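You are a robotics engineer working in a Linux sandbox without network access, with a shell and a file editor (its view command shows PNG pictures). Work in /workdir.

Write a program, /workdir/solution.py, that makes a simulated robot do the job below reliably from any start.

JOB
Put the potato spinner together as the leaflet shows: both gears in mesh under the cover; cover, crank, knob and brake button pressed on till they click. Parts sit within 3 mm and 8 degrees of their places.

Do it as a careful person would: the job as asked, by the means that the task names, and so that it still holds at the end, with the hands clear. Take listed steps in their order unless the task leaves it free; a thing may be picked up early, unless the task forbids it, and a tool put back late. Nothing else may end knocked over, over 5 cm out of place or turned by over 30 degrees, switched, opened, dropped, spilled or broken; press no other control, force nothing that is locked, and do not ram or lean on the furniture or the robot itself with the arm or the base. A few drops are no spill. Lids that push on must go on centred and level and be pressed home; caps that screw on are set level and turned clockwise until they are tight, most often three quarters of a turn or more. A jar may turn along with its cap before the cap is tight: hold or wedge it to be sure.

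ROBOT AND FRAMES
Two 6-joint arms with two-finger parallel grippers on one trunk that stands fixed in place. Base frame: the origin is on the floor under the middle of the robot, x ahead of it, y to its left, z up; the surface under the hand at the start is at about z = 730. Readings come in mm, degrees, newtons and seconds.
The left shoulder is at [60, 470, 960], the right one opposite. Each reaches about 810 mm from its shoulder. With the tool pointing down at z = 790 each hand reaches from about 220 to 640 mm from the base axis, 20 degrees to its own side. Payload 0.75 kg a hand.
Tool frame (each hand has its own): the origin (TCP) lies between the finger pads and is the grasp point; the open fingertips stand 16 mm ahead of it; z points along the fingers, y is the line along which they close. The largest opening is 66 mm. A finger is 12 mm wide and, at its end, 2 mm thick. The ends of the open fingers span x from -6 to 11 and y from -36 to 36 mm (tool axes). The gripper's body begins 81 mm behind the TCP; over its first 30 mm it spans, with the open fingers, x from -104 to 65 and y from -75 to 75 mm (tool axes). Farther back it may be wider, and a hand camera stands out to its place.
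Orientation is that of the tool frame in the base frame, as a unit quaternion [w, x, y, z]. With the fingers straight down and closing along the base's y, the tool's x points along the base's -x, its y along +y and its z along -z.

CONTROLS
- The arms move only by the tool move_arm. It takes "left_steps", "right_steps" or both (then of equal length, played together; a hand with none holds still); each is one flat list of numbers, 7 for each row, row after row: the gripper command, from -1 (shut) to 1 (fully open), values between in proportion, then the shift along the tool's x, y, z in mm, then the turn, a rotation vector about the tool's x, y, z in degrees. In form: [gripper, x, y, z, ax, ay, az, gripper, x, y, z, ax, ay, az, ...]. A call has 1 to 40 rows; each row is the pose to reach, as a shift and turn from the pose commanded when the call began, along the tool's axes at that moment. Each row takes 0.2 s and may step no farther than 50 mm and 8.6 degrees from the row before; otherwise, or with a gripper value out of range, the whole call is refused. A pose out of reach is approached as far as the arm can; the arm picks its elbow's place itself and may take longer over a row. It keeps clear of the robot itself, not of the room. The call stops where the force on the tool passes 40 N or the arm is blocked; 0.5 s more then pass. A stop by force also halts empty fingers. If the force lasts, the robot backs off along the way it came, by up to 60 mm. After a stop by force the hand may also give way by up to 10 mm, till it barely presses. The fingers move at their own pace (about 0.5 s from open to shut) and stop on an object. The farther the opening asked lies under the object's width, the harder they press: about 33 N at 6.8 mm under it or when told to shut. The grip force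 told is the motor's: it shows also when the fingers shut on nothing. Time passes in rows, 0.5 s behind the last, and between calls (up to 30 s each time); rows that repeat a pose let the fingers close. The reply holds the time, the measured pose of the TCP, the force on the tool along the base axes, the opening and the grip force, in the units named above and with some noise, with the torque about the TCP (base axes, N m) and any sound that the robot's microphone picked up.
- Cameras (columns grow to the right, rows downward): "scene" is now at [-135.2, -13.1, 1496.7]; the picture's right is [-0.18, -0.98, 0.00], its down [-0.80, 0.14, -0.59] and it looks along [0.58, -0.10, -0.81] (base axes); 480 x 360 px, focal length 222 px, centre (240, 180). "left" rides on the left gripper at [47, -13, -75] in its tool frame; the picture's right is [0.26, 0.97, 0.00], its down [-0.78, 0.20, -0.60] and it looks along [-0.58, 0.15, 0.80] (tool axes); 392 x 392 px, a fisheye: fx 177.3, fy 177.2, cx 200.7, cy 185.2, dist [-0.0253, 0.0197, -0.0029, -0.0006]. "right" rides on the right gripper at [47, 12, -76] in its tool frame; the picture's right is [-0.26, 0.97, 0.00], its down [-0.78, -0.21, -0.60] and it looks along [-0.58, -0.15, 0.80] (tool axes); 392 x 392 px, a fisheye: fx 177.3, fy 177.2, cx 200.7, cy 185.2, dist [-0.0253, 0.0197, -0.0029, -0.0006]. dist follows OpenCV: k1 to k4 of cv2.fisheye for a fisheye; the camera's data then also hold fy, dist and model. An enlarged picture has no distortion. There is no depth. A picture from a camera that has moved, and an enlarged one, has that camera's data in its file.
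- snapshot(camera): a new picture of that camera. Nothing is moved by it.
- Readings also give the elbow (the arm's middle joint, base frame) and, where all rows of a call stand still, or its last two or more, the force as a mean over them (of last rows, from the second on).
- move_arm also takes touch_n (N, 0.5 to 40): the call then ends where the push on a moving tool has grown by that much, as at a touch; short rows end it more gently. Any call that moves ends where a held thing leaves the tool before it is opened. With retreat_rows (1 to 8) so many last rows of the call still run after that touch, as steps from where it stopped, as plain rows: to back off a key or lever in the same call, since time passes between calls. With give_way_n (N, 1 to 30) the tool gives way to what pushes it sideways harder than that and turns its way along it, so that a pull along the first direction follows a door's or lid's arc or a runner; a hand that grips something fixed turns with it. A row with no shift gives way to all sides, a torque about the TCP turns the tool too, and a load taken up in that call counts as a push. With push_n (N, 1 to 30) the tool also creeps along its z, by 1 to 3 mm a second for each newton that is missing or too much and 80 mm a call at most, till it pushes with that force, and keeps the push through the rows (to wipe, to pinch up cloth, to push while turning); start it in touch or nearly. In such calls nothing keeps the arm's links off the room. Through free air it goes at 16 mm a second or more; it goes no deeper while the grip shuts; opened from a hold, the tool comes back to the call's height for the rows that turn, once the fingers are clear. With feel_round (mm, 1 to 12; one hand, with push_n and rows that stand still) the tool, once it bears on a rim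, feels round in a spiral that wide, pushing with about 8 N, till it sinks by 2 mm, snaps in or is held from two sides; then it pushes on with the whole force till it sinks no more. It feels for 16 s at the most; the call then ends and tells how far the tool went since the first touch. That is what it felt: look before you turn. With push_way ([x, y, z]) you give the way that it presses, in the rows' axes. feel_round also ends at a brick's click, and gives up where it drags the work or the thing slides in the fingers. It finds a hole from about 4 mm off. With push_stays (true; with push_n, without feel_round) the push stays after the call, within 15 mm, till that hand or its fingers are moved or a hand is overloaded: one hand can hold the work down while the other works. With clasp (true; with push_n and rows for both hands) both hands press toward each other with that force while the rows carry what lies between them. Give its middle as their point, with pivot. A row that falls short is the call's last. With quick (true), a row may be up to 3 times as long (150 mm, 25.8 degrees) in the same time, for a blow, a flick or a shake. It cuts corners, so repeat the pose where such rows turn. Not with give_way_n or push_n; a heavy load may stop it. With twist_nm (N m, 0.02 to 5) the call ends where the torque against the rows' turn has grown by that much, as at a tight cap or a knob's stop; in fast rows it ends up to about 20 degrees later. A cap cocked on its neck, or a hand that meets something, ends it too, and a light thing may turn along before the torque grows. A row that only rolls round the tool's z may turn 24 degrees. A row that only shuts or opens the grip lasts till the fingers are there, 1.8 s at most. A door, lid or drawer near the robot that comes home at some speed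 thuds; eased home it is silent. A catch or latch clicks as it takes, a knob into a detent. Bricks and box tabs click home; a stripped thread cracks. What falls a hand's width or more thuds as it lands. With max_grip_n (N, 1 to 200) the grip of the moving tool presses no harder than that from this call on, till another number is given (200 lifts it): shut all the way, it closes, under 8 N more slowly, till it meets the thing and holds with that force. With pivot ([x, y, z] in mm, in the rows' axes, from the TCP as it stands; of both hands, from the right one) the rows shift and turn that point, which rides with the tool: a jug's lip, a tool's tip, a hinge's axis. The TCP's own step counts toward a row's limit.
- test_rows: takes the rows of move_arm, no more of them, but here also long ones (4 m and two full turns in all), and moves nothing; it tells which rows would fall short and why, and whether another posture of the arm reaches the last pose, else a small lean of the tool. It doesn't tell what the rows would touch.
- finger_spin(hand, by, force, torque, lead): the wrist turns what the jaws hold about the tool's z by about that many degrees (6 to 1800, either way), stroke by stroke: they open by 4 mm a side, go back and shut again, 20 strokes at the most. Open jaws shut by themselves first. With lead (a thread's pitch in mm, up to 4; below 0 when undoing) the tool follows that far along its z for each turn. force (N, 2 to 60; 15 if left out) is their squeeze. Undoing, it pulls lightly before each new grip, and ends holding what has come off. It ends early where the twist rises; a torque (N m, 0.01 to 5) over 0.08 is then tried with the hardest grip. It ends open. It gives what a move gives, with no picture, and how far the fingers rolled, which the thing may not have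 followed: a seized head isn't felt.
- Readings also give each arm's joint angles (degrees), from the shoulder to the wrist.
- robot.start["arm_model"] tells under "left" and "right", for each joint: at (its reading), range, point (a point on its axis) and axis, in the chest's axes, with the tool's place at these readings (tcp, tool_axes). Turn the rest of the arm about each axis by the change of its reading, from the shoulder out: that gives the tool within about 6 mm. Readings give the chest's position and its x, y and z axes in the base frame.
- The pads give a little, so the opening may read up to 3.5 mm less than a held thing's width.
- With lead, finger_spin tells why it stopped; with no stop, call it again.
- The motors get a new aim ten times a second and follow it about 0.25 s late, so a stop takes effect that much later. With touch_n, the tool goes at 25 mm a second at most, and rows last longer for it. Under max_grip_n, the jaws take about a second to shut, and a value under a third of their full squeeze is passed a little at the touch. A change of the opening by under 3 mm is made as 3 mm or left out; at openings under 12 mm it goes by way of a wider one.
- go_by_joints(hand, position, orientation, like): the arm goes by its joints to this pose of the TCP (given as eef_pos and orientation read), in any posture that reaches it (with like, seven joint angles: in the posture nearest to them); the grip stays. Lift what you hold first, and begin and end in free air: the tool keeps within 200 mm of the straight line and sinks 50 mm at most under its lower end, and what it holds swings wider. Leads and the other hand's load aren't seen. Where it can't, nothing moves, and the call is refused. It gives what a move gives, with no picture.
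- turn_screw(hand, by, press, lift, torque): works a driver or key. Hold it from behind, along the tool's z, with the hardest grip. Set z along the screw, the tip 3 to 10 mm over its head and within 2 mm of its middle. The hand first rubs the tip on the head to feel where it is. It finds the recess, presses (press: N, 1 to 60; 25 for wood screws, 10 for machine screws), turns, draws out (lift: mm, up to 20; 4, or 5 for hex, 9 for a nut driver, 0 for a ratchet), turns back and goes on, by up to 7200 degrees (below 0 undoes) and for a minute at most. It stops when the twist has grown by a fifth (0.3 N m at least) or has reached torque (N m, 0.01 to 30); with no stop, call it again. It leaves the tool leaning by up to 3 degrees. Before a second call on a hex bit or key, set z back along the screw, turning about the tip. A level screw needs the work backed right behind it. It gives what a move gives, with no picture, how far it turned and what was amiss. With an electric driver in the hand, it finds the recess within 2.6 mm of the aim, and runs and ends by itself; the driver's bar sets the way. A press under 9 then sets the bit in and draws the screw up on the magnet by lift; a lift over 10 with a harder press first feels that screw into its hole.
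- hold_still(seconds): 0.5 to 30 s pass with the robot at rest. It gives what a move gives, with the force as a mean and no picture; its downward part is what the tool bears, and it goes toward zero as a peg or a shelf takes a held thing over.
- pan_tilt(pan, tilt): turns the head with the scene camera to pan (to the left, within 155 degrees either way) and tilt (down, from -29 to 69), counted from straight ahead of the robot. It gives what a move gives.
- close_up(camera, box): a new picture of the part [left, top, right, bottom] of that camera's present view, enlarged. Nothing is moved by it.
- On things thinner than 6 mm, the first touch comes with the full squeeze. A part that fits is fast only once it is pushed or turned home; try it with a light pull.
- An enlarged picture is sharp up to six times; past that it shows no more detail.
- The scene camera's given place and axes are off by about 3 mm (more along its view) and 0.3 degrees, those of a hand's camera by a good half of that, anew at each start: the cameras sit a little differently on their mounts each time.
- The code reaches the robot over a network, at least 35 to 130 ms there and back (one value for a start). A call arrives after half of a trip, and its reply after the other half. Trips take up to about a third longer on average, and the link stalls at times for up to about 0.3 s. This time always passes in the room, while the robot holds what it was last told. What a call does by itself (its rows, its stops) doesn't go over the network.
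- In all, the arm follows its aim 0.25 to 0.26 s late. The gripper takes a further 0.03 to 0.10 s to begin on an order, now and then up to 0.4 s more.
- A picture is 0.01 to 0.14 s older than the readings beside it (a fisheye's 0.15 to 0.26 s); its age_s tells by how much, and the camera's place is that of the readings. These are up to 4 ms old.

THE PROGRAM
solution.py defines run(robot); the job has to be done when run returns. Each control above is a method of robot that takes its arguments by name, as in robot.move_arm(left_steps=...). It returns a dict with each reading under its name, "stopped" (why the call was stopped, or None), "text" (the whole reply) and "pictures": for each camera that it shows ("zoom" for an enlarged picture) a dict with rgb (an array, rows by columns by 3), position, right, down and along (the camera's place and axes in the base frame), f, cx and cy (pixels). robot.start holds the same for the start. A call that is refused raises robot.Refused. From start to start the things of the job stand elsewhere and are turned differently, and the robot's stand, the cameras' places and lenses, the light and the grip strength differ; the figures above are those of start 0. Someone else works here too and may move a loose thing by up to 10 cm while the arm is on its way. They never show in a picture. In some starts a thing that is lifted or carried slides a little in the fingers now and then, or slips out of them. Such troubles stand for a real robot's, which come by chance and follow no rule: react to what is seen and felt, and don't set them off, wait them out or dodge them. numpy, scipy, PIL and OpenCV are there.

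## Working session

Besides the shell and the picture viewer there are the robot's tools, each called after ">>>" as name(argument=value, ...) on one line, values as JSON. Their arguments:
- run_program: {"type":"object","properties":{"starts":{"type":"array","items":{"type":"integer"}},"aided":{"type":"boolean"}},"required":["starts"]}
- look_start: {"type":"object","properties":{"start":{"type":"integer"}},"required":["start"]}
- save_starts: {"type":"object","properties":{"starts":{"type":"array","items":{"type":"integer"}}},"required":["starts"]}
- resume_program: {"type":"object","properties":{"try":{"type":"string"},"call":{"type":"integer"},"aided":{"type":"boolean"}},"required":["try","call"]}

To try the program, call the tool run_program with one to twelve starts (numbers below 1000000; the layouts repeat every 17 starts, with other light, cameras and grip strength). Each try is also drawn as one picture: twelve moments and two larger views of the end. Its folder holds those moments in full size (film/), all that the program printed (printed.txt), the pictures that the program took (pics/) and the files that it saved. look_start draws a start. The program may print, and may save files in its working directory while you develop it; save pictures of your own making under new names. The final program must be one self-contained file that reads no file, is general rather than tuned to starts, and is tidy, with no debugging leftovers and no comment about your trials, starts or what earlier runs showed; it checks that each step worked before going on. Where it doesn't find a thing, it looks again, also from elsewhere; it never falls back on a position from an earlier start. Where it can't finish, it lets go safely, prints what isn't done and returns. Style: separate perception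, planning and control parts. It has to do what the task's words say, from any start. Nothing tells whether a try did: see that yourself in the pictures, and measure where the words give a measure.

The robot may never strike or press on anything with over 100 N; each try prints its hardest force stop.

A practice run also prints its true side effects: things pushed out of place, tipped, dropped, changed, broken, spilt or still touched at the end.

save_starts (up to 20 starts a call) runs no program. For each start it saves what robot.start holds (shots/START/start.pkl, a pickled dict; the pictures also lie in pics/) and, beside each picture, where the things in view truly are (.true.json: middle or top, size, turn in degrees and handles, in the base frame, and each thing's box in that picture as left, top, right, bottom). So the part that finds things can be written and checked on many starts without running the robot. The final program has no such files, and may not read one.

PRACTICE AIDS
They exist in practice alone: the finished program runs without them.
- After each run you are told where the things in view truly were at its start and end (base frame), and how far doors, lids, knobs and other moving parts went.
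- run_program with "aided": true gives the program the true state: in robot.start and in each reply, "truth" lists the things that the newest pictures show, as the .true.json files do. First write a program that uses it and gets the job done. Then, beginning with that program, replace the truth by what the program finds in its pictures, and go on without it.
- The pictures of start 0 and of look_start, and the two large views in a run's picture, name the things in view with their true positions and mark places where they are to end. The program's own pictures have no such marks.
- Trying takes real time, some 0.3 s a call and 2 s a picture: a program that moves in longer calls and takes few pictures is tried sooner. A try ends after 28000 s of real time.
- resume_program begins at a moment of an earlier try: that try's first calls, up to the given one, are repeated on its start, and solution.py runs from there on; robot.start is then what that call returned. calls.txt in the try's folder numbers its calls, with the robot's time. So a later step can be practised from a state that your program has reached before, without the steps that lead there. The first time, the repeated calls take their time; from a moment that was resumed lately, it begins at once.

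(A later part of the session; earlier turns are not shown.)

```bash
cd /workdir && cat src/c_fit.py src/g_sight.py
```

```text
from b_shapes import *
import copy
# ============================================================================
# Perception: pictures, and fitting shapes to their edges
# ============================================================================


def tones_of(rgb):
    return cv2.GaussianBlur(np.sqrt(rgb.astype(np.float32) + 6) * 20, (0, 0), 0.7)


class View:
    """A picture with its camera's lens and pose."""

    def __init__(self, picture, frame=None):
        self.rgb = np.ascontiguousarray(picture["rgb"], np.uint8)
        self.focal = np.array([picture["f"], picture.get("fy", picture["f"])], float)
        self.centre = np.array([picture["cx"], picture["cy"]], float)
        self.distortion = picture.get("dist") if picture.get("model") == "fisheye" else None
        self.size = np.array(self.rgb.shape[1::-1])
        self.frame = camera_frame(picture) if frame is None else frame
        self.tones, self.maps, self.blockers = tones_of(self.rgb), None, []

    @property
    def eye(self):
        return self.frame[:3, 3]

    def scale_at(self, point):
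        """Pixels for each mm."""
        return self.focal[0] / length(point - self.eye)

    def shrunk(self, factor):
        small = copy.copy(self)
        small.size = np.round(self.size * factor).astype(int)
        small.focal, small.centre = self.focal * small.size / self.size, self.centre * small.size / self.size
        small.rgb = cv2.resize(self.rgb, tuple(small.size), interpolation=cv2.INTER_AREA)
        small.tones, small.maps = tones_of(small.rgb), None
        return small

    def _bend(self, angle):
        k = self.distortion
        return angle * (1 + angle ** 2 * (k[0] + angle ** 2 * (k[1] + angle ** 2 * (k[2] + angle ** 2 * k[3]))))

    def project(self, points):
        local = (np.asarray(points, float) - self.eye) @ self.frame[:3, :3]
        if self.distortion is None:
            flat = local[..., :2] / np.maximum(local[..., 2:], 1e-3)
        else:
            radius = np.linalg.norm(local[..., :2], axis=-1, keepdims=True) + 1e-9
            flat = local[..., :2] / radius * self._bend(np.minimum(np.arctan2(radius, local[..., 2:]), 1.5))
        return flat * self.focal + self.centre - PIXEL_CENTRE

    def rays(self, pixels):
        flat = (np.asarray(pixels, float) + PIXEL_CENTRE - self.centre) / self.focal
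        if self.distortion is None:
            depth = np.ones_like(flat[..., :1])
        else:
            radius = np.linalg.norm(flat, axis=-1, keepdims=True) + 1e-9
            angle = radius.copy()
            for _ in range(6):
                angle += radius - self._bend(np.minimum(angle, 1.5))
            flat, depth = flat / radius * np.sin(angle), np.cos(angle)
        return unit(np.concatenate([flat, depth], axis=-1)) @ self.frame[:3, :3].T

    def on_level(self, pixels, height):
        rays = self.rays(pixels)
        return self.eye + rays * (height - self.eye[2]) / np.minimum(rays[..., 2:], -1e-3)

    def shows(self, pixels, margin=3):
        inside = np.all((pixels > margin) & (pixels < self.size - 1 - margin), axis=-1)
        if self.distortion is not None:
            inside &= np.linalg.norm(pixels - self.centre, axis=-1) < self.focal[0] - margin
        return inside

    def hidden(self, points, things=()):
        """Which points lie behind the view's own blockers or behind these things, pairs of a shape and its pose."""
        hidden = np.zeros(len(points), bool)
        for shape, frame in [*things, *self.blockers]:
            into = inverse(frame)
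            hidden |= shape.hides(apply(into, self.eye), apply(into, points))
        return hidden

    def box_for(self, corners):
        """The box of pixels that spans two corners of the undistorted picture, whose focal length is 1."""
        box = corners.copy()
        for _ in range(30):
            grid = np.stack(np.meshgrid(*np.linspace(*box, 9).T), axis=-1).reshape(-1, 2)
            rays = self.rays(grid * self.focal + self.centre - PIXEL_CENTRE) @ self.frame[:3, :3]
            flat = rays[:, :2] / np.maximum(rays[:, 2:], 0.3)
            box += (corners - [flat.min(axis=0), flat.max(axis=0)]) / (1 + np.sum(np.abs(corners).max(axis=0) ** 2))
        return np.clip(box * self.focal + self.centre, 0, self.size)

    def sample(self, image, pixels):
        pixels = np.asarray(pixels, np.float32)
        return cv2.remap(image, pixels[..., 0], pixels[..., 1], cv2.INTER_LINEAR, borderMode=cv2.BORDER_REPLICATE)


PIXEL_CENTRE = 0.5


def camera_frame(picture):
    axes = np.column_stack([picture["right"], picture["down"], picture["along"]])
    return pose(picture["position"], Rotation.from_matrix(axes).as_matrix())


class Contour:
    """The visible contour of a shape at a pose, as points with their normals in a view."""

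    def __init__(self, view, shape, frame, others=(), spacing=3.0, most=700):
        eye = apply(inverse(frame), view.eye)
        points, tangents = shape.contour(eye, spacing / view.focal[0])
        keep = np.flatnonzero(view.shows(view.project(apply(frame, points))))
        keep = keep[::1 + len(keep) // (2 * most)]
        keep = keep[~shape.hides(eye, points[keep])]
        in_sight = ~view.hidden(apply(frame, points[keep]), others)
        keep, self.share = keep[in_sight], in_sight.sum() / max(1, len(keep))
        self.keep = keep  # dev
        self.view, self.points = view, points[keep]
        self.pixels = view.project(apply(frame, self.points))
        self.along = unit(view.project(apply(frame, self.points + 0.05 * tangents[keep])) - self.pixels)
        self.normals = np.c_[self.along[:, 1], -self.along[:, 0]]

    def find_edges(self, reach, kept=4):
        """Looks along each normal for the strongest steps in colour."""
        offsets = np.arange(-reach - 1, reach + 1.01, 0.5)
        line = self.pixels[:, None] + offsets[None, :, None] * self.normals[:, None]
        profile = sum(self.view.sample(self.view.tones, line + side * self.along[:, None]) for side in (-1.2, 0, 1.2)) / 3
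        slope = np.linalg.norm(profile[:, 2:] - profile[:, :-2], axis=2)
        before, middle, after = slope[:, :-2], slope[:, 1:-1], slope[:, 2:]
        peaks = np.where((middle >= before) & (middle > after), middle, 0)
        best = np.argsort(-peaks, axis=1)[:, :kept]
        before, middle, after, peaks = (np.take_along_axis(a, best, 1) for a in (before, middle, after, peaks))
        self.offsets = offsets[2:-2][best] + 0.25 * (before - after) / np.minimum(before - 2 * middle + after, -1e-6)
        self.strength = peaks ** 3 / (peaks ** 3 + FAINT_EDGE ** 3) * np.sqrt(peaks / (peaks.max(1, keepdims=True) + 1e-6))

    def moved(self, frame):
        """How far the points lie along their normals when the shape is at another pose."""
        return np.sum((self.view.project(apply(frame, self.points)) - self.pixels) * self.normals, axis=1)

    def match(self, frame, sigma):
        """For each point, its distance from the edges near it and how surely they are its own."""
        misses = self.offsets - self.moved(frame)[:, None]
        odds = self.strength * np.exp(-0.5 * (misses / sigma) ** 2)
        total = odds.sum(axis=1)
        return (odds * misses).sum(axis=1) / (total + 1e-9), total / (total + 0.15)

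    def gradient(self, frame):
        base = self.moved(frame)
        return np.column_stack([(self.moved(nudged(frame, step)) - base) * 100 for step in np.eye(6) / 100])


FAINT_EDGE = 4.0


def leeway(across, along, tilt, spin, axis=UP):
    """The information matrix of a pose that is known to so many mm and degrees about an axis."""
    on_axis = np.outer(axis, axis)
    matrix = np.zeros((6, 6))
    matrix[:3, :3] = (np.eye(3) - on_axis) / across ** 2 + on_axis / along ** 2
    matrix[3:, 3:] = (np.eye(3) - on_axis) / tilt ** 2 + on_axis / spin ** 2
    return matrix


class Fit:
    """The pose of a shape that best explains the edges in some views, starting from a guess."""

    def __init__(self, views, shape, guess, prior, others=(), reach=8.0, expected=None):
        self.frame, self.score, self.count, self.share, self.information = guess, 0.0, 0, 0.0, prior
        expected = guess if expected is None else expected
        stages = [reach / 2 ** k for k in range(4) if reach / 2 ** k > 3] + [3.0, 2.5]
        for stage in stages:
            contours = [Contour(view, shape, self.frame, others) for view in views]
            contours = [contour for contour in contours if len(contour.points) >= 8]
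            if not contours:
                self.score, self.count = 0.0, 0
                return
            for contour in contours:
                contour.find_edges(np.ceil(stage))
            gradient = np.concatenate([contour.gradient(self.frame) for contour in contours])
            for sigma in np.geomspace(stage / 2, stage / 4, 5):
                miss, trust = map(np.concatenate, zip(*(contour.match(self.frame, sigma) for contour in contours)))
                weight = trust / (sigma ** 2 * max(1.0, len(trust) / 40))
                self.information = prior + gradient.T @ (gradient * weight[:, None])
                step = np.linalg.solve(self.information,
                                       gradient.T @ (weight * miss) + prior @ difference(expected, self.frame))
                self.frame = nudged(self.frame, step)
        self.score, self.count, self.share = float(trust.mean()), len(trust), contours[0].share


def edge_maps(view, directions=8):
    """For each direction of the normal, how surely each pixel lies on or next to such an edge."""
    if view.maps is None:
        dx, dy = (cv2.Sobel(view.tones, cv2.CV_32F, *order, scale=1 / 8) for order in ((1, 0), (0, 1)))
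        view.maps = []
        for angle in np.arange(directions) * np.pi / directions:
            across = np.linalg.norm(dx * np.cos(angle) + dy * np.sin(angle), axis=2)
            along = np.linalg.norm(dy * np.cos(angle) - dx * np.sin(angle), axis=2)
            slope = np.maximum(across - 1.5 * along, 0)
            sure = slope ** 2 / (slope ** 2 + FAINT_EDGE ** 2)
            view.maps.append(cv2.GaussianBlur(sure, (0, 0), 1.2) - 0.7 * cv2.GaussianBlur(sure, (0, 0), 6))
        view.maps = np.array(view.maps, np.float32)
    return view.maps


def edge_kinds(contour, maps):
    return np.round(np.arctan2(contour.normals[:, 1], contour.normals[:, 0]) / np.pi * len(maps)).astype(int) % len(maps)


def rate(view, shape, frame, guesses, others=()):
    """How well the contour that the shape has at one pose lies on edges at each of many poses near it."""
    contour, maps = Contour(view, shape, frame, others, 2.5, most=80), edge_maps(view)
    pixels = view.project(contour.points @ np.swapaxes(guesses[:, :3, :3], 1, 2) + guesses[:, None, :3, 3])
    columns, rows = np.moveaxis(np.clip(np.round(pixels).astype(int), 0, view.size - 1), -1, 0)
    return maps[edge_kinds(contour, maps), rows, columns].sum(axis=1) / max(1, len(contour.points))


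def slide(view, shape, frame, radius, others=(), spacing=4.0):
    """Slides the shape's contour over the picture. Returns the best score and the pixel shift that gives it."""
    contour = Contour(view, shape, frame, others, spacing, most=200)
    if len(contour.points) < 8:
        return 0.0, np.zeros(2)
    maps, radius = edge_maps(view), int(radius)
    padded = np.pad(maps, ((0, 0), (radius, radius), (radius, radius)))
    kinds = edge_kinds(contour, maps)
    total = np.zeros((2 * radius + 1, 2 * radius + 1), np.float32)
    for kind, (column, row) in zip(kinds, np.round(contour.pixels).astype(int)):
        total += padded[kind, row:row + 2 * radius + 1, column:column + 2 * radius + 1]
    row, column = np.unravel_index(total.argmax(), total.shape)
    return float(total.max() / len(kinds)), np.array([column - radius, row - radius], float)
from c_fit import *
from d_parts import *
from scipy.optimize import least_squares
import hooks as dev  # dev
# ============================================================================
# Perception: cameras, and finding the parts in their pictures
# ============================================================================


def slid(view, shape, frame, pixels, level):
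    """The pose moved by so many pixels, on its level or else at its distance."""
    middle = apply(frame, shape.middle)
    target = view.project(middle) + pixels
    moved = view.on_level(target, middle[2]) if level else view.eye + view.rays(target) * length(middle - view.eye)
    return shift(*(moved - middle)) @ frame


def search(view, shape, guesses, radius, prior, others=(), level=True, tries=4):
    """The best fit of a shape within `radius` mm of some guessed poses."""
    scale = view.scale_at(apply(guesses[0], shape.middle))
    factor = min(1.0, (26 + shape.radius / 3) / (shape.radius * scale))
    coarse = view.shrunk(factor)
    ranked = sorted(((*slide(coarse, shape, guess, radius * scale * factor + 1, others, 2.5), guess) for guess in guesses),
                    key=lambda entry: -entry[0])
    fits = []
    for _, pixels, guess in ranked[:tries]:
        guess = slid(coarse, shape, guess, pixels, level)
        rough = Fit([coarse], shape, guess, prior, others, reach=4).frame
        fits.append(Fit([view], shape, rough, prior, others, reach=max(4.0, 1.5 / factor), expected=guess))
    return max(fits, key=lambda fit: fit.score)


def search_in_grip(view, shape, tool, frame, prior, others):
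    """The best fit of a shape that may have slid and turned between the fingers."""
    scale = view.scale_at(apply(frame, shape.middle))
    factor = min(1.0, (26 + shape.radius / 3) / (shape.radius * scale))
    coarse, tip = view.shrunk(factor), tool @ shift(*FINGERTIP)
    slides = np.linspace(-14, 14, 2 * int(6 * scale * factor) + 5)
    guesses = np.array([tip @ shift(x, 0, z) @ turn(y=angle) @ inverse(tip) @ frame
                        for angle in range(-24, 25, 4) for x in slides for z in slides])
    merits, fits = rate(coarse, shape, frame, guesses, others), []
    for _ in range(4):
        guess = guesses[merits.argmax()]
        merits[np.linalg.norm(guesses[:, :3, 3] - guess[:3, 3], axis=1) + 30 * np.abs(guesses - guess)[:, :3, :3].max(axis=(1, 2)) < 5] = -1
        rough = Fit([coarse], shape, guess, prior, others, reach=4).frame
        fits.append(Fit([view], shape, rough, prior, others, reach=max(4.0, 1.5 / factor)))
    return max(fits, key=lambda fit: fit.score)


def keyed(view, part, frame, others):
    """Of the poses in which the part's teeth or spokes lie as they do in `frame`, the one that its key bears out."""
    if part.key is None:
        return frame
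    frames = [frame @ turn(z=wrap(angle, part.period)) for angle in range(0, part.period, part.pitch)]
    scores = []
    for other in frames:
        contour = Contour(view, part.key, other, [*others, (part.shape, other)], spacing=1.5)
        if len(contour.points) < 12:
            return frame
        contour.find_edges(3)
        scores.append(contour.match(other, max(0.7, 0.2 * view.scale_at(frame[:3, 3])))[1].mean())
    dev.note('      key', np.round(scores, 2))  # dev
    scores[0] += 0.03
    return frames[int(np.argmax(scores))]


class Camera:
    doubt = 0.6

    def __init__(self, robot, name):
        self.robot, self.name = robot, name
        self.lens = View(robot.start["pictures"][name])

    def view(self, picture):
        view = View(picture)
        view.blockers = [PLATFORM_BLOCK]
        return view

    def aimed(self):
        return self.lens

    def snapshot(self):
        self.lens = self.view(self.robot.snapshot(camera=self.name)["pictures"][self.name])
        return self.lens

    def close_up(self, points, margin):
        """A picture of these points and of `margin` mm round them, as much enlarged as they allow."""
        lens = self.aimed()
        local = apply(inverse(lens.frame), points)
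        depth = np.maximum(local[:, 2:], 1.0)
        low, high = ((local[:, :2] - margin) / depth).min(axis=0), ((local[:, :2] + margin) / depth).max(axis=0)
        share = max(np.max((high - low) * lens.focal / lens.size), 1 / 6)
        box = lens.box_for((low + high) / 2 + np.outer([-0.5, 0.5], lens.size / lens.focal * share))
        if share > 0.8 or np.any(box[1] - box[0] < 12):
            return self.snapshot()
        return self.view(self.robot.close_up(camera=self.name, box=box.ravel().tolist())["pictures"]["zoom"])


class HandCamera(Camera):
    """Also learns, from things that it sees standing on the table, how far its arm's joints and its own mount are off."""

    SPREAD = np.array([1.5, 1.0, 1.0, 2.5, 2.0, 2.0, 1.5, 1.5, 1.5, 0.2, 0.2, 0.2])
    UNEXPLAINED = np.diag(np.square([0.8, 0.8, 0.8, 0.25, 0.25, 0.25]))

    def __init__(self, robot, arm):
        super().__init__(robot, arm.side)
        self.arm, self.given = arm, inverse(arm.reading) @ self.lens.frame
        self.errors, self.anchors, self.sightings = np.zeros(12), [], []

    def mounted(self, errors):
        return nudged(self.given, errors[6:])

    @property
    def frame(self):
        return self.arm.tool @ self.mounted(self.errors)

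    @property
    def doubt(self):
        """About how many degrees the camera may still be off."""
        return 0.6 + 3.0 / (1 + len(self.sightings)) ** 2

    def view(self, picture):
        view = View(picture, self.frame @ inverse(self.arm.reading @ self.given) @ camera_frame(picture))
        view.blockers = [(finger_shape(self.arm.gap, 2.0), self.arm.tool)]
        return view

    def aimed(self):
        self.lens.frame = self.frame
        return self.lens

    def learn(self, fit, anchor, spread):
        """Takes in the fit of a thing that stands within `spread` mm of the pose `anchor`. Returns the world's correction."""
        known = [index for index, (other, _) in enumerate(self.anchors) if other is anchor]
        if not known:
            self.anchors.append((anchor, spread))
        before = self.frame
        weight = np.linalg.cholesky(np.linalg.inv(np.linalg.inv(fit.information) + self.UNEXPLAINED)).T
        self.sightings.append((known[0] if known else len(self.anchors) - 1, self.arm.joints, inverse(before) @ fit.frame, weight))
        start = np.r_[self.errors, np.zeros(3 * len(self.anchors))]
        self.errors = least_squares(self._misfit, start, x_scale=1.0, max_nfev=12).x[:12]
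        self.arm.offsets = self.errors[:6]
        return self.frame @ inverse(before)

    def _misfit(self, unknowns):
        errors, moves = unknowns[:12], unknowns[12:].reshape(-1, 3)
        index, joints, seen, weights = map(np.array, zip(*self.sightings))
        found = self.arm.linkage.tool(joints + errors[:6]) @ self.mounted(errors) @ seen
        anchors, spreads = map(np.array, zip(*self.anchors))
        expected = Rotation.from_rotvec(np.radians(moves[index, 2:] * UP)).as_matrix() @ anchors[index, :3, :3]
        turned = np.degrees(Rotation.from_matrix(found[:, :3, :3] @ np.swapaxes(expected, 1, 2)).as_rotvec())
        miss = np.einsum("nij,nj->ni", weights, np.c_[found[:, :3, 3] - anchors[index, :3, 3] - moves[index] * [1, 1, 0], turned])
        miss /= (1 + np.sum(miss ** 2, axis=1, keepdims=True) / 60) ** 0.25
        return np.r_[miss.ravel(), errors / self.SPREAD, (moves[:, :2] / spreads[:, None]).ravel(), moves[:, 2] / 90]
```

```bash
cd /workdir && cat src/g_survey.py src/e_linkage.py src/f_space.py src/i_plan.py
```

```text
from g_sight import *
# ============================================================================
# Perception: finding parts whose places are not known
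# ============================================================================

CELL = 3.0
GROUND = np.dstack(np.mgrid[195:740:CELL, -540:540:CELL])
SEARCH_ORDER = [LID, BASKET, BOWL, COVER, LARGE_GEAR, SMALL_GEAR, KNOB, BUTTON, CRANK]
HUES = {"red": (0, 12, 0.25), "orange": (25, 11, 0.5), "yellow": (52, 18, 0.18), "teal": (170, 16, 0.38)}


def colour_masks(view, colour):
    """Which pixels have a part's colour, and which ones show bare table: it is light, and never warm in colour."""
    rgb = cv2.GaussianBlur(view.rgb, (0, 0), 0.7)
    hue, saturation, value = np.moveaxis(cv2.cvtColor(rgb.astype(np.float32) / 255, cv2.COLOR_RGB2HSV), -1, 0)
    span = 2 * int(0.05 * view.focal[0]) + 1
    light = cv2.GaussianBlur(cv2.morphologyEx(value, cv2.MORPH_CLOSE, np.ones((span, span))), (0, 0), 2)
    marked = dark = value < 0.75 * light
    if colour != "black":
        centre, spread, least = HUES[colour]
        marked = (np.abs(wrap(hue - centre)) < spread) & (saturation > least) & (value > 0.08)
    bare = (rgb[..., 1:].mean(axis=2) >= rgb[..., 0]) & (value > 0.5 * np.median(light)) & ~dark & ~marked
    return np.dstack([marked, bare]).astype(np.float32)


def disc_sum(image, radius):
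    size = 2 * int(round(radius / CELL)) + 1
    return cv2.filter2D(image, -1, cv2.getStructuringElement(cv2.MORPH_ELLIPSE, (size, size)).astype(np.float32))


def colour_merits(view, part, others, level):
    """For each cell of the ground, how much of the part's colour it has in it, less the clutter round it."""
    points = np.dstack([GROUND, np.full(GROUND.shape[:2], level + 12)])
    pixels = view.project(points)
    seen = view.shows(pixels) & ~view.hidden(points.reshape(-1, 3), others).reshape(GROUND.shape[:2])
    marked, bare = np.moveaxis(view.sample(colour_masks(view, part.colour), pixels), -1, 0)
    layers = np.dstack([marked * seen, (1 - bare) * seen, np.ones_like(marked)])
    inner = disc_sum(layers, 0.55 * part.radius)
    ring = disc_sum(layers, part.radius + 22) - disc_sum(layers, part.radius + 10)
    return inner[..., 0] / inner[..., 2] * (1 - 2 * ring[..., 1] / ring[..., 2])


def bare_table(view, kit):
    """The points of the ground that have the colour of the table among the points of the kit."""
    points = np.dstack([GROUND, np.full(GROUND.shape[:2], TABLE)])
    pixels = view.project(points)
    rgb = view.sample(cv2.GaussianBlur(view.rgb, (0, 0), 0.8), pixels).astype(float) + 1
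    tint, light = (rgb[..., 2] - rgb[..., 0]) / (rgb[..., 2] + rgb[..., 0]), rgb.mean(axis=2)
    among = np.all((GROUND > kit[:, :2].min(axis=0)) & (GROUND < kit[:, :2].max(axis=0)), axis=2)
    like = (np.abs(tint - np.median(tint[among])) < 0.045) & (light > 0.65 * np.median(light[among]))
    return GROUND[like & view.shows(pixels) & (GROUND[..., 0] < kit[:, 0].max())]


def outline_merits(view, part, level):
    """For each cell of the ground, how well the part's contour would lie on edges if it stood there."""
    merits = np.zeros(GROUND.shape[:2])
    for strip in np.array_split(np.arange(GROUND.shape[1]), 6):
        guesses = np.tile(shift(z=level) @ part.rest, (len(GROUND), len(strip), 1, 1))
        guesses[..., :2, 3] += GROUND[:, strip]
        typical = guesses[len(GROUND) // 2, len(strip) // 2]
        merits[:, strip] = 2 * rate(view, part.shape, typical, guesses.reshape(-1, 4, 4)).reshape(len(GROUND), -1)
    return merits


def prospects(view, part, others, level=TABLE):
    """The few points on a level at which the view is most likely to show the part."""
    merits = colour_merits(view, part, others, level) if part.colour else outline_merits(view, part, level)
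    for shape, frame in others:
        merits[np.linalg.norm(GROUND - apply(frame, shape.middle)[:2], axis=2) < shape.radius * (part.colour is None)] = 0
    points = []
    while len(points) < 4 and merits.max() > 0.15:
        point = GROUND[np.unravel_index(merits.argmax(), merits.shape)]
        merits[np.linalg.norm(GROUND - point, axis=2) < part.radius + 10] = 0
        points.append(np.r_[point, level])
    return points


def recognise(camera, part, point, others):
    """The best fit of the part near a point, in a close-up; its score is lowered where it is hidden or of the wrong colour."""
    guesses = [shift(*point) @ turn(z=angle) @ stand for stand in part.stands for angle in (0, 7.5)]
    view = camera.close_up(apply(guesses[0], part.shape.points), 35)
    prior = leeway(8, 2 + camera.doubt, camera.doubt, 8 if part.period or part.lies else 0.1)
    fit = search(view, part.shape, guesses, 12 + part.radius / 4, prior, others, tries=6)
    fit.frame = keyed(view, part, fit.frame, others)
    fit.score *= min(1.0, 0.4 + 0.75 * fit.share)
    if part.colour:
        masks = colour_masks(view, part.colour)
        ring = apply(fit.frame, part.shape.middle) + np.c_[circle(part.radius + 12), np.zeros(32)]
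        for layer, points in enumerate((apply(fit.frame, part.skin), ring)):
            pixels = view.project(points[~view.hidden(points, others)])
            share = view.sample(masks, pixels[None])[0, :, layer].mean() if len(pixels) else 0.0
            fit.score *= min(1.0, 0.4 + share)
    dev.recognised(camera, part, view, fit, others)  # dev
    return fit


def find(camera, part, points, others):
    """The pose of the part if it stands at one of these points, or None. The clear bowl has fainter edges than the rest."""
    frame, score = None, 0.5 if part.name == BOWL.name else 0.63
    for point in points:
        fit = recognise(camera, part, point, others)
        if fit.score > score:
            frame, score = fit.frame, fit.score
        if fit.score > 0.72:
            break
    return frame
from a_geometry import *
# ============================================================================
# Planning: the arms' kinematics
# ============================================================================


def spun(axis, angles):
    """Rotation matrices about the x, y or z axis (0, 1, 2) for an array of angles."""
    angles = np.radians(angles)
    first, second = (axis + 1) % 3, (axis + 2) % 3
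    matrices = np.zeros(np.shape(angles) + (3, 3))
    matrices[..., axis, axis] = 1
    matrices[..., first, first] = matrices[..., second, second] = np.cos(angles)
    matrices[..., second, first], matrices[..., first, second] = np.sin(angles), -np.sin(angles)
    return matrices


class Linkage:
    """Waist, shoulder, elbow, forearm roll, wrist pitch and tool roll. All methods take arrays of poses too."""

    def __init__(self, start, side):
        model = start["arm_model"][side]
        shoulder, elbow, wrist = np.array(model["point"])[[1, 3, 5]]
        self.shoulder = shoulder + start["chest position"]
        self.upper, self.fore, self.hand = length(elbow - shoulder), length(wrist - elbow), length(model["tcp"] - wrist)
        self.crook = model["at"][3] - angle_between(elbow - shoulder, wrist - elbow)

    def bones(self, joints):
        """The elbow, the wrist and the tool's pose."""
        waist, shoulder, elbow, forearm, pitch, roll = np.moveaxis(np.asarray(joints, float), -1, 0)
        swung = spun(2, waist)
        fore = swung @ spun(1, shoulder + elbow)
        elbow = self.shoulder + self.upper * (swung @ spun(1, shoulder + self.crook))[..., 2]
        wrist = elbow + self.fore * fore[..., 2]
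        tool = np.zeros(np.shape(waist) + (4, 4))
        tool[..., :3, :3] = fore @ spun(2, forearm) @ spun(1, pitch) @ spun(2, roll)
        tool[..., :3, 3], tool[..., 3, 3] = wrist + self.hand * tool[..., :3, 2], 1
        return elbow, wrist, tool

    def tool(self, joints):
        return self.bones(joints)[2]

    def joints(self, tool):
        """The joint angles for a pose of the tool. Where it is out of reach, the elbow comes out straight."""
        x, y, z = np.moveaxis(tool[..., :3, 3] - self.hand * tool[..., :3, 2] - self.shoulder, -1, 0)
        cosine = (x * x + y * y + z * z - self.upper ** 2 - self.fore ** 2) / (2 * self.upper * self.fore)
        bend = np.arccos(np.clip(cosine, -1, 1))
        lean = np.arctan2(np.hypot(x, y), z) - np.arctan2(self.fore * np.sin(bend), self.upper + self.fore * np.cos(bend))
        waist, lean, bend = np.degrees([np.arctan2(y, x), lean, bend])
        rest = np.swapaxes(spun(2, waist) @ spun(1, lean + bend), -1, -2) @ tool[..., :3, :3]
        wrist = np.degrees([np.arctan2(rest[..., 1, 2], rest[..., 0, 2]), np.arccos(np.clip(rest[..., 2, 2], -1, 1)),
                            np.arctan2(rest[..., 2, 1], -rest[..., 2, 0])])
        return np.stack([waist, lean - self.crook, bend + self.crook, *wrist], axis=-1)
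from d_parts import *
from e_linkage import *
# ============================================================================
# Planning: free space, postures and paths
# ============================================================================

GRIPPER = Shape(prism(oblong(32, 75), -100, -72, at=(-3, 0)), prism(oblong(14, 30), -95, -70, at=(52, 0)),
                prism(oblong(38, 28), -140, -90, at=(-72, 0)), prism(oblong(36, 40), -215, -100)).skin(15.0)
MAP_CELL, MAP_CORNER, MAP_SIZE = 2.0, np.array([0.0, -760.0]), (460, 760)


def cells_of(points):
    cells = np.round((np.asarray(points)[..., :2] - MAP_CORNER) / MAP_CELL).astype(np.int32)
    return np.clip(cells, 0, np.array(MAP_SIZE, np.int32) - 1)


def disc(radius):
    return cv2.getStructuringElement(cv2.MORPH_ELLIPSE, (2 * int(radius / MAP_CELL) + 1,) * 2)


def depths(mask):
    return cv2.distanceTransform(np.uint8(mask), cv2.DIST_L2, 3) * MAP_CELL


class Table:
    """The area that is known to be table with nothing on it but the kit, and how high the unknown may stand round it."""

    def __init__(self, kit, bare):
        hull = np.zeros(MAP_SIZE, np.uint8)
        cv2.fillConvexPoly(hull, cv2.convexHull(cells_of(kit))[:, 0, ::-1], 1)
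        self.area = hull.copy()
        self.area[tuple(cells_of(bare).T)] = 1
        self.area = cv2.morphologyEx(cv2.morphologyEx(self.area, cv2.MORPH_CLOSE, np.ones((3, 3))), cv2.MORPH_OPEN, disc(36)) | hull
        behind = np.cumsum(hull, axis=0) >= np.maximum(hull.sum(axis=0), 1)
        self.unknown = TABLE + np.clip(depths(1 - self.area) * np.where(behind, 3, 1.5), 0, np.where(behind, 280, 70))


class Relief:
    """A map of how high some things, pairs of a part and its pose, stand on the table."""

    def __init__(self, things, table):
        heights = np.full(MAP_SIZE, TABLE, np.float32)
        triangles = np.concatenate([np.zeros((0, 3, 3)), *(apply(frame, part.hull.triangles) for part, frame in things)])
        tops, corners = triangles[:, :, 2].max(axis=1), np.ascontiguousarray(cells_of(triangles)[..., ::-1])
        for index in np.argsort(tops):
            cv2.fillConvexPoly(heights, corners[index], float(tops[index]))
        heights[:int(PLATFORM_EDGE / MAP_CELL)] = PLATFORM_TOP
        self.table, self.bare, self.near, self.wide = table, heights, cv2.dilate(heights, disc(5)), cv2.dilate(heights, disc(14))
        self.doubtful = np.maximum(cv2.dilate(self.wide, disc(12)), table.unknown)

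    def room(self, points):
        """How far points are from the nearest thing."""
        return depths(self.bare <= TABLE)[tuple(cells_of(points).T)]

    def inset(self, points):
        """How far points are inside the area that is known to be table."""
        return depths(self.table.area)[tuple(cells_of(points).T)]

    def clearance(self, heights, tools, points):
        """For each pose of the tool, how far the lowest of the points that ride with it is above a map."""
        moved = points @ np.swapaxes(tools[..., :3, :3], -1, -2) + tools[..., None, :3, 3]
        cells = cells_of(moved)
        return (moved[..., 2] - heights[cells[..., 0], cells[..., 1]]).min(axis=-1)


def strain(linkage, tools):
    """How awkward poses are for an arm; infinite where it cannot take them."""
    waist, shoulder, elbow, forearm, pitch, roll = np.moveaxis(linkage.joints(tools), -1, 0)
    cost = 0.0
    for angle, least, easy, high, most in ((shoulder, -70, -40, 55, 66), (elbow, 36, 60, 150, 170), (pitch, 20, 40, 105, 120),
                                           (forearm, -150, -80, 80, 150), (roll, -166, -140, 140, 166), (waist, -120, -100, 100, 120)):
        excess = np.maximum(0, np.maximum((easy - angle) / (easy - least), (angle - high) / (most - high)))
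        cost = cost + np.where(excess > 1, np.inf, 2 * excess ** 2)
    return cost


def raised(tools, height):
    return shift(z=height) @ tools


def trouble(linkage, relief, tools, opening, lift):
    """How hard it is to come down by `lift` to each of these poses with the fingers so far open."""
    cost = np.maximum(strain(linkage, tools), strain(linkage, raised(tools, lift)))
    cost += (np.degrees(np.arccos(np.clip(-tools[..., 2, 2], -1, 1))) / 28) ** 2
    cost[np.abs(tools[..., 2, 1]) > 0.15] = np.inf
    open_to = cost < 12
    cost[~open_to] = np.inf
    if relief is None or not open_to.any():
        return cost
    tools, fingers = tools[open_to], finger_shape(opening).skin(7.0)
    upper = np.r_[GRIPPER, fingers[fingers[:, 2] < -25]]
    blocked = relief.clearance(relief.near, tools, np.r_[GRIPPER, fingers]) < -2
    tight = np.clip(8 - relief.clearance(relief.wide, tools, GRIPPER), 0, 12) / 3
    doubt = np.clip(15 - relief.clearance(relief.doubtful, tools, upper), 0, 45) / 15
    cost[open_to] += np.where(blocked, np.inf, tight + doubt)
    return cost


def within_reach(linkage, tool):
    """The pose, drawn in toward the shoulder as far as is needed to keep the elbow bent."""
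    x, y, z = tool[:3, 3] - linkage.hand * tool[:3, 2] - linkage.shoulder
    share = min(1.0, np.sqrt(max(0.0, (0.97 * (linkage.upper + linkage.fore)) ** 2 - z * z)) / np.hypot(x, y))
    return shift(x * (share - 1), y * (share - 1)) @ tool


def route(linkage, relief, start, goal, riders):
    """Joint angles that lead from one pose up, over the things and down to another."""
    def climb(tool, height):
        steps = np.linspace(0, max(0.0, height - tool[2, 3]), 5)[1:]
        return [linkage.joints(tool)] + [linkage.joints(within_reach(linkage, raised(tool, step))) for step in steps if step > 0]

    for height in min(start[2, 3], goal[2, 3]) + np.arange(0, 330, 20):
        up, down = climb(start, height), climb(goal, height)[::-1]
        tools = linkage.tool(np.linspace(up[-1], down[0], 24))
        if relief.clearance(relief.doubtful, tools, riders).min() > 22 or height > 1030:
            break
    return up[1:] + down
from f_space import *
# ============================================================================
# Planning: which hand takes which part, how, and where it goes
# ============================================================================

HOVER = 60.0
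REGRIP = 2.5


class Move:
    """An arm takes a part at `source` by `hold` and sets it down at `goal`, which is a stop on the way unless `final`."""

    def __init__(self, side, source, grip, hold, goal, final, cost):
        self.side, self.source, self.grip, self.hold, self.goal, self.final, self.cost = side, source, grip, hold, goal, final, cost


def hold_costs(linkages, relief, part, frames):
    """For each pose of the part, arm and way to hold it: the least trouble, and the twin pose that has it."""
    twins = np.asarray(frames)[:, None, None] @ part.twins[:, None]
    costs = np.stack([np.concatenate([trouble(linkage, relief, twins @ grip.holds, grip.opening, HOVER) + grip.cost
                                      for grip in part.grips], axis=-1) for linkage in linkages.values()], axis=1)
    return costs.min(axis=2), costs.argmin(axis=2)


def next_move(linkages, part, frame, goals, relief, goal_relief=None, whim=0.0):
    """The first move on the easiest way to one of the goals, with up to two regrips. `whim` adds chance to the choice."""
    taking, twins = hold_costs(linkages, relief, part, [frame])
    taking += whim * np.random.default_rng().random(taking.shape)
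    ending, end_twins = hold_costs(linkages, goal_relief or relief, part, goals)
    ending[..., [grip.makeshift for grip, _ in part.ways]] = np.inf
    stops = free_stops(linkages, relief, part) if np.min(taking + ending) > REGRIP + whim else []
    if stops:
        stopping, stop_twins = hold_costs(linkages, relief, part, stops)
        ahead = ending.min(axis=0)
        for _ in range(2):
            by_stop = stopping + REGRIP + np.min(stopping + ahead, axis=(1, 2), keepdims=True)
            ahead = np.minimum(ahead, by_stop.min(axis=0))
        ending, end_twins = np.r_[ending, by_stop], np.r_[end_twins, stop_twins]
    total = taking + ending
    end, arm, way = np.unravel_index(total.argmin(), total.shape)
    if np.isinf(total.min()):
        return None
    return Move(list(linkages)[arm], frame @ part.twins[twins[0, arm, way]], *part.ways[way],
                [*goals, *stops][end] @ part.twins[end_twins[end, arm, way]], end < len(goals), total.min())


def poke(linkage, relief, point):
    """The easiest pose in which the shut fingers press on a point, the corner that touches it, and the trouble."""
    turns = [(azimuth, tilt) for azimuth in range(0, 360, 15) for tilt in TILTS]
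    corners = [shift(*FINGERTIP) @ shift(5 * np.sign(tilt)) for _, tilt in turns]
    tools = np.array([shift(*point) @ turn(z=azimuth) @ turn(y=-tilt) @ DOWN @ inverse(corner)
                      for (azimuth, tilt), corner in zip(turns, corners)])
    cost = trouble(linkage, relief, raised(tools, 2), 0, HOVER) + (linkage.joints(tools)[:, 5] / 120) ** 2
    return tools[cost.argmin()], corners[cost.argmin()], cost.min()


def free_stops(linkages, relief, part, count=9):
    """Poses in which the part can be set down on free table, spread over the area that the arms reach."""
    points = np.mgrid[250:640:15, -450:450:15].reshape(2, -1).T.astype(float)
    room, inset = relief.room(points), relief.inset(points)
    reach = np.array([np.linalg.norm(points - linkage.shoulder[:2], axis=1) for linkage in linkages.values()])
    merit = np.minimum(np.minimum(room, inset - 15) - part.radius, 50) - np.maximum(reach.max(axis=0) - 600, 0) / 8
    merit[(room < part.radius + 12) | (inset < min(part.radius + 25, 80))] = -np.inf
    stops = []
    while count and np.isfinite(merit.max()):
        point, count = points[merit.argmax()], count - 1
        merit[np.linalg.norm(points - point, axis=1) < 70] = -np.inf
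        stops += [shift(*point, TABLE) @ stand for stand in part.stands]
    return stops


def vantage(linkage, relief, point, distance, roll=0.0, tilt=0.0):
    """A pose from which the hand's camera sees a point, as near to that roll and tilt as is easy."""
    turns = [(azimuth, lean) for azimuth in range(0, 360, 15) for lean in range(0, 51, 10)]
    tools = np.array([shift(*point) @ turn(z=azimuth) @ turn(y=-lean) @ DOWN @ shift(-10, 0, -distance) for azimuth, lean in turns])
    cost = trouble(linkage, relief, tools, WIDEST, 0)
    cost += ((linkage.joints(tools)[:, 5] - roll) / 30) ** 2 + ((np.array(turns)[:, 1] - tilt) / 15) ** 2
    cost[relief.clearance(relief.doubtful, tools, FINGERTIP[None]) < 15] = np.inf
    return tools[cost.argmin()] if np.isfinite(cost.min()) else None


def seats(bowl):
    """Where every part belongs when the bowl is at this pose."""
    frames = {BOWL: bowl}
    for step in LEAFLET:
        frames[step.part] = frames[step.base] @ step.seat
    return frames


def easiest_heading(linkages, places, site):
    """The direction in which the finished spinner should point, for all steps to be easy."""
    headings = np.arange(0, 360, 10.0)
    layouts = [seats(shift(*site) @ turn(z=angle)) for angle in headings]
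    total = np.zeros(len(headings))
    for part in PARTS[1:]:
        if part in places:
            taking = hold_costs(linkages, None, part, [places[part]])[0]
            ending = hold_costs(linkages, None, part, [layout[part] for layout in layouts])[0]
            regrip = taking.min() + REGRIP * (5 if part is LID else 1.4)
            total += np.minimum(np.min(np.minimum(taking, regrip) + ending, axis=(1, 2)), 50)
    return headings[np.argmin(total + 0.5 * (np.roll(total, 1) + np.roll(total, -1)))]


def gap_to(part, frame, points):
    """The free width between a part and a spinner that stands at these points."""
    skin = apply(frame, part.skin[::3])[:, :2]
    return np.linalg.norm(np.asarray(points)[..., None, :2] - skin, axis=-1).min(axis=-1) - LID.radius


def best_site(linkages, relief, places, fixed):
    """Where to build: within easy reach of both arms, and with few parts to be moved and none of the fixed ones."""
    points = np.r_[places[BOWL][None, :2, 3], np.mgrid[320:600:10, -160:160:10].reshape(2, -1).T]
    inset = relief.inset(points)
    cost = np.where(inset > 75, 1 + np.maximum(110 - inset, 0) / 15, np.inf)
    cost[0] = 0
    for linkage in linkages.values():
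        cost += (np.maximum(np.linalg.norm(points - linkage.shoulder[:2], axis=1) - 575, 0) / 42) ** 2
    for part in PARTS[1:]:
        if part in places:
            gap = gap_to(part, places[part], points)
            if part in fixed:
                cost[1:] += np.where(gap[1:] < 18, np.inf, np.clip((35 - gap[1:]) / 20, 0, 1))
            else:
                cost += 1.8 * np.clip((55 - gap) / 30, 0, 1)
    return np.r_[points[cost.argmin()], TABLE]


def in_the_way(linkages, table, part, frame, spinner):
    """Whether a part must go before the spinner, a list of parts with their poses, is built."""
    gap = gap_to(part, frame, spinner[0][1][:3, 3])
    if not 22 < gap < 110:
        return gap <= 22
    free, beside = (hold_costs(linkages, Relief(things, table), part, [frame])[0].min() for things in ([], spinner))
    return beside > free + (0.9 if part in (CRANK, KNOB) else REGRIP)
```

>>> run_program(starts=[2,4,6], aided=true)

```text
start 2: the program ran to its end; ended at 1789 s after 1245 calls; force stops 0; side effects: none; picture: runs/029_start2/film.png
truly, at the start (base frame, mm): spinner bowl middle [487.0, 12.0, 777.0], turned 0.0 degrees; spinner basket middle [461.0, 254.0, 782.0], turned -123.0 degrees; spinner lid middle [505.0, -208.0, 749.0], turned -89.0 degrees; small gear middle [247.0, 311.0, 738.0], turned -74.0 degrees; large gear middle [286.0, 47.0, 747.0], turned -72.0 degrees; gear cover middle [273.0, 198.0, 742.0], turned -80.0 degrees; spinner crank middle [350.0, -137.0, 744.0], turned -7.0 degrees; crank knob middle [271.0, -62.0, 743.0], turned 61.0 degrees; brake button middle [311.0, -398.0, 742.0], turned 68.0 degrees; yellow silk gerbera middle [445.0, -512.0, 759.0], turned 106.0 degrees; yellow silk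 gerbera middle [335.0, -512.0, 759.0], turned 106.0 degrees; wooden flower rest middle [390.0, -542.0, 746.0], turned -90.0 degrees; spinner leaflet middle [720.0, 21.0, 863.0], turned -88.0 degrees; yellow silk gerbera middle [390.0, -572.0, 759.0], turned -74.0 degrees; yellow silk gerbera middle [500.0, -572.0, 759.0], turned -74.0 degrees; yellow silk gerbera middle [280.0, -572.0, 759.0], turned -74.0 degrees
truly, at the end (base frame, mm): spinner bowl middle [466.0, 16.0, 777.0], turned -31.0 degrees; spinner basket middle [466.0, 16.0, 793.0], turned -100.0 degrees; spinner lid middle [467.0, 17.0, 835.0], turned 78.0 degrees; large gear middle [476.0, 62.0, 849.0], turned -103.0 degrees; gear cover middle [474.0, 46.0, 841.0], turned 80.0 degrees; spinner crank middle [481.0, 83.0, 868.0], turned 78.0 degrees; crank knob middle [487.0, 108.0, 882.0], turned -102.0 degrees; brake button middle [525.0, -8.0, 841.0], turned -171.0 degrees; yellow silk gerbera middle [335.0, -512.0, 759.0], turned 106.0 degrees; yellow silk gerbera middle [445.0, -512.0, 759.0], turned 106.0 degrees; wooden flower rest middle [390.0, -542.0, 746.0], turned -90.0 degrees; yellow silk gerbera middle [390.0, -572.0, 759.0], turned -74.0 degrees; yellow silk gerbera middle [280.0, -572.0, 759.0], turned -74.0 degrees; yellow silk gerbera middle [500.0, -572.0, 759.0], turned -74.0 degrees; marble foot middle [400.0, -785.0, 745.0], turned 0.0 degrees
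Setback: the crank sits askew in the fingers.
Setback: the crank sits askew in the fingers.
Setback: the crank sits askew in the fingers.
Setback: the arm fell short.
The spinner is together.

start 4: the program ran to its end; ended at 2112 s after 1380 calls; force stops 0; side effects: none; picture: runs/029_start4/film.png
truly, at the start (base frame, mm): spinner bowl middle [449.0, -75.0, 777.0], turned -64.0 degrees; spinner basket middle [463.0, 185.0, 782.0], turned -162.0 degrees; spinner lid middle [435.0, -322.0, 749.0], turned 178.0 degrees; small gear middle [273.0, -161.0, 738.0], turned 72.0 degrees; large gear middle [269.0, 7.0, 747.0], turned -157.0 degrees; gear cover middle [271.0, 213.0, 742.0], turned 167.0 degrees; spinner crank middle [287.0, -270.0, 744.0], turned 127.0 degrees; crank knob middle [243.0, -68.0, 743.0], turned 174.0 degrees; brake button middle [270.0, -347.0, 742.0], turned 46.0 degrees; yellow silk gerbera middle [335.0, -562.0, 759.0], turned 106.0 degrees; yellow silk gerbera middle [445.0, -562.0, 759.0], turned 106.0 degrees; wooden flower rest middle [390.0, -592.0, 746.0], turned -90.0 degrees; yellow silk gerbera middle [390.0, -622.0, 759.0], turned -74.0 degrees; yellow silk gerbera middle [280.0, -622.0, 759.0], turned -74.0 degrees; yellow silk gerbera middle [500.0, -622.0, 759.0], turned -74.0 degrees; spinner leaflet middle [705.0, -9.0, 863.0], turned -91.0 degrees
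truly, at the end (base frame, mm): spinner bowl middle [455.0, -71.0, 777.0], turned -58.0 degrees; spinner basket middle [456.0, -72.0, 793.0], turned -71.0 degrees; spinner lid middle [456.0, -71.0, 835.0], turned -66.0 degrees; gear cover middle [469.0, -99.0, 841.0], turned -71.0 degrees; spinner crank middle [486.0, -132.0, 868.0], turned -59.0 degrees; crank knob middle [499.0, -154.0, 883.0], turned -163.0 degrees; brake button middle [270.0, -347.0, 742.0], turned 46.0 degrees; yellow silk gerbera middle [335.0, -562.0, 759.0], turned 106.0 degrees; yellow silk gerbera middle [445.0, -562.0, 759.0], turned 106.0 degrees; wooden flower rest middle [390.0, -592.0, 746.0], turned -90.0 degrees; yellow silk gerbera middle [280.0, -622.0, 759.0], turned -74.0 degrees; yellow silk gerbera middle [390.0, -622.0, 759.0], turned -74.0 degrees; yellow silk gerbera middle [500.0, -622.0, 759.0], turned -74.0 degrees
Setback: the basket is not where it was.
Setback: the large gear sits askew in the fingers.
Setback: the large gear sits askew in the fingers.
Setback: the large gear sits askew in the fingers.
Setback: the fingers have no proper hold on the cover.
Setback: the crank sits askew in the fingers.
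Setback: the knob is not on its seat.
Setback: the knob is nowhere to be seen.
Setback: the knob is nowhere to be seen.
Setback: the knob is nowhere to be seen.
Setback: the knob is nowhere to be seen.
Setback: the knob is nowhere to be seen.
Giving up: the knob is nowhere to be seen.
Not done: the knob is not on; the brake button is not on.

start 6: the program ran to its end; ended at 1341 s after 963 calls; force stops 0; side effects: none; picture: runs/029_start6/film.png
truly, at the start (base frame, mm): spinner bowl middle [489.0, 73.0, 777.0], turned -88.0 degrees; spinner basket middle [503.0, 301.0, 782.0], turned -119.0 degrees; spinner lid middle [490.0, -191.0, 749.0], turned 1.0 degrees; small gear middle [346.0, 8.0, 738.0], turned 3.0 degrees; large gear middle [340.0, 145.0, 747.0], turned 82.0 degrees; gear cover middle [312.0, 270.0, 742.0], turned -73.0 degrees; spinner crank middle [339.0, -58.0, 744.0], turned 152.0 degrees; crank knob middle [342.0, -184.0, 743.0], turned -58.0 degrees; brake button middle [310.0, -270.0, 742.0], turned 133.0 degrees; yellow silk gerbera middle [385.0, -412.0, 759.0], turned 106.0 degrees; yellow silk gerbera middle [495.0, -412.0, 759.0], turned 106.0 degrees; wooden flower rest middle [440.0, -442.0, 746.0], turned -90.0 degrees; yellow silk gerbera middle [440.0, -472.0, 759.0], turned -74.0 degrees; yellow silk gerbera middle [330.0, -472.0, 759.0], turned -74.0 degrees; spinner leaflet middle [775.0, 50.0, 863.0], turned -84.0 degrees; yellow silk gerbera middle [550.0, -472.0, 759.0], turned -74.0 degrees
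truly, at the end (base frame, mm): spinner bowl middle [383.0, -12.0, 777.0], turned -104.0 degrees; spinner basket middle [383.0, -12.0, 793.0], turned -93.0 degrees; spinner lid middle [384.0, -12.0, 835.0], turned 86.0 degrees; large gear middle [387.0, 34.0, 849.0], turned 90.0 degrees; gear cover middle [387.0, 18.0, 841.0], turned 90.0 degrees; spinner crank middle [387.0, 55.0, 868.0], turned 89.0 degrees; crank knob middle [388.0, 81.0, 882.0], turned -88.0 degrees; brake button middle [445.0, -28.0, 841.0], turned 11.0 degrees; yellow silk gerbera middle [330.0, -472.0, 759.0], turned -74.0 degrees; yellow silk gerbera middle [440.0, -472.0, 759.0], turned -74.0 degrees; yellow silk gerbera middle [385.0, -412.0, 759.0], turned 106.0 degrees; wooden flower rest middle [440.0, -442.0, 746.0], turned -90.0 degrees; yellow silk gerbera middle [495.0, -412.0, 759.0], turned 106.0 degrees; yellow silk gerbera middle [550.0, -472.0, 759.0], turned -74.0 degrees; marble foot middle [450.0, -685.0, 745.0], turned 0.0 degrees; glass flower tube middle [320.0, -828.0, 785.0], turned -90.0 degrees
Setback: the crank is not where it was.
The spinner is together.
```

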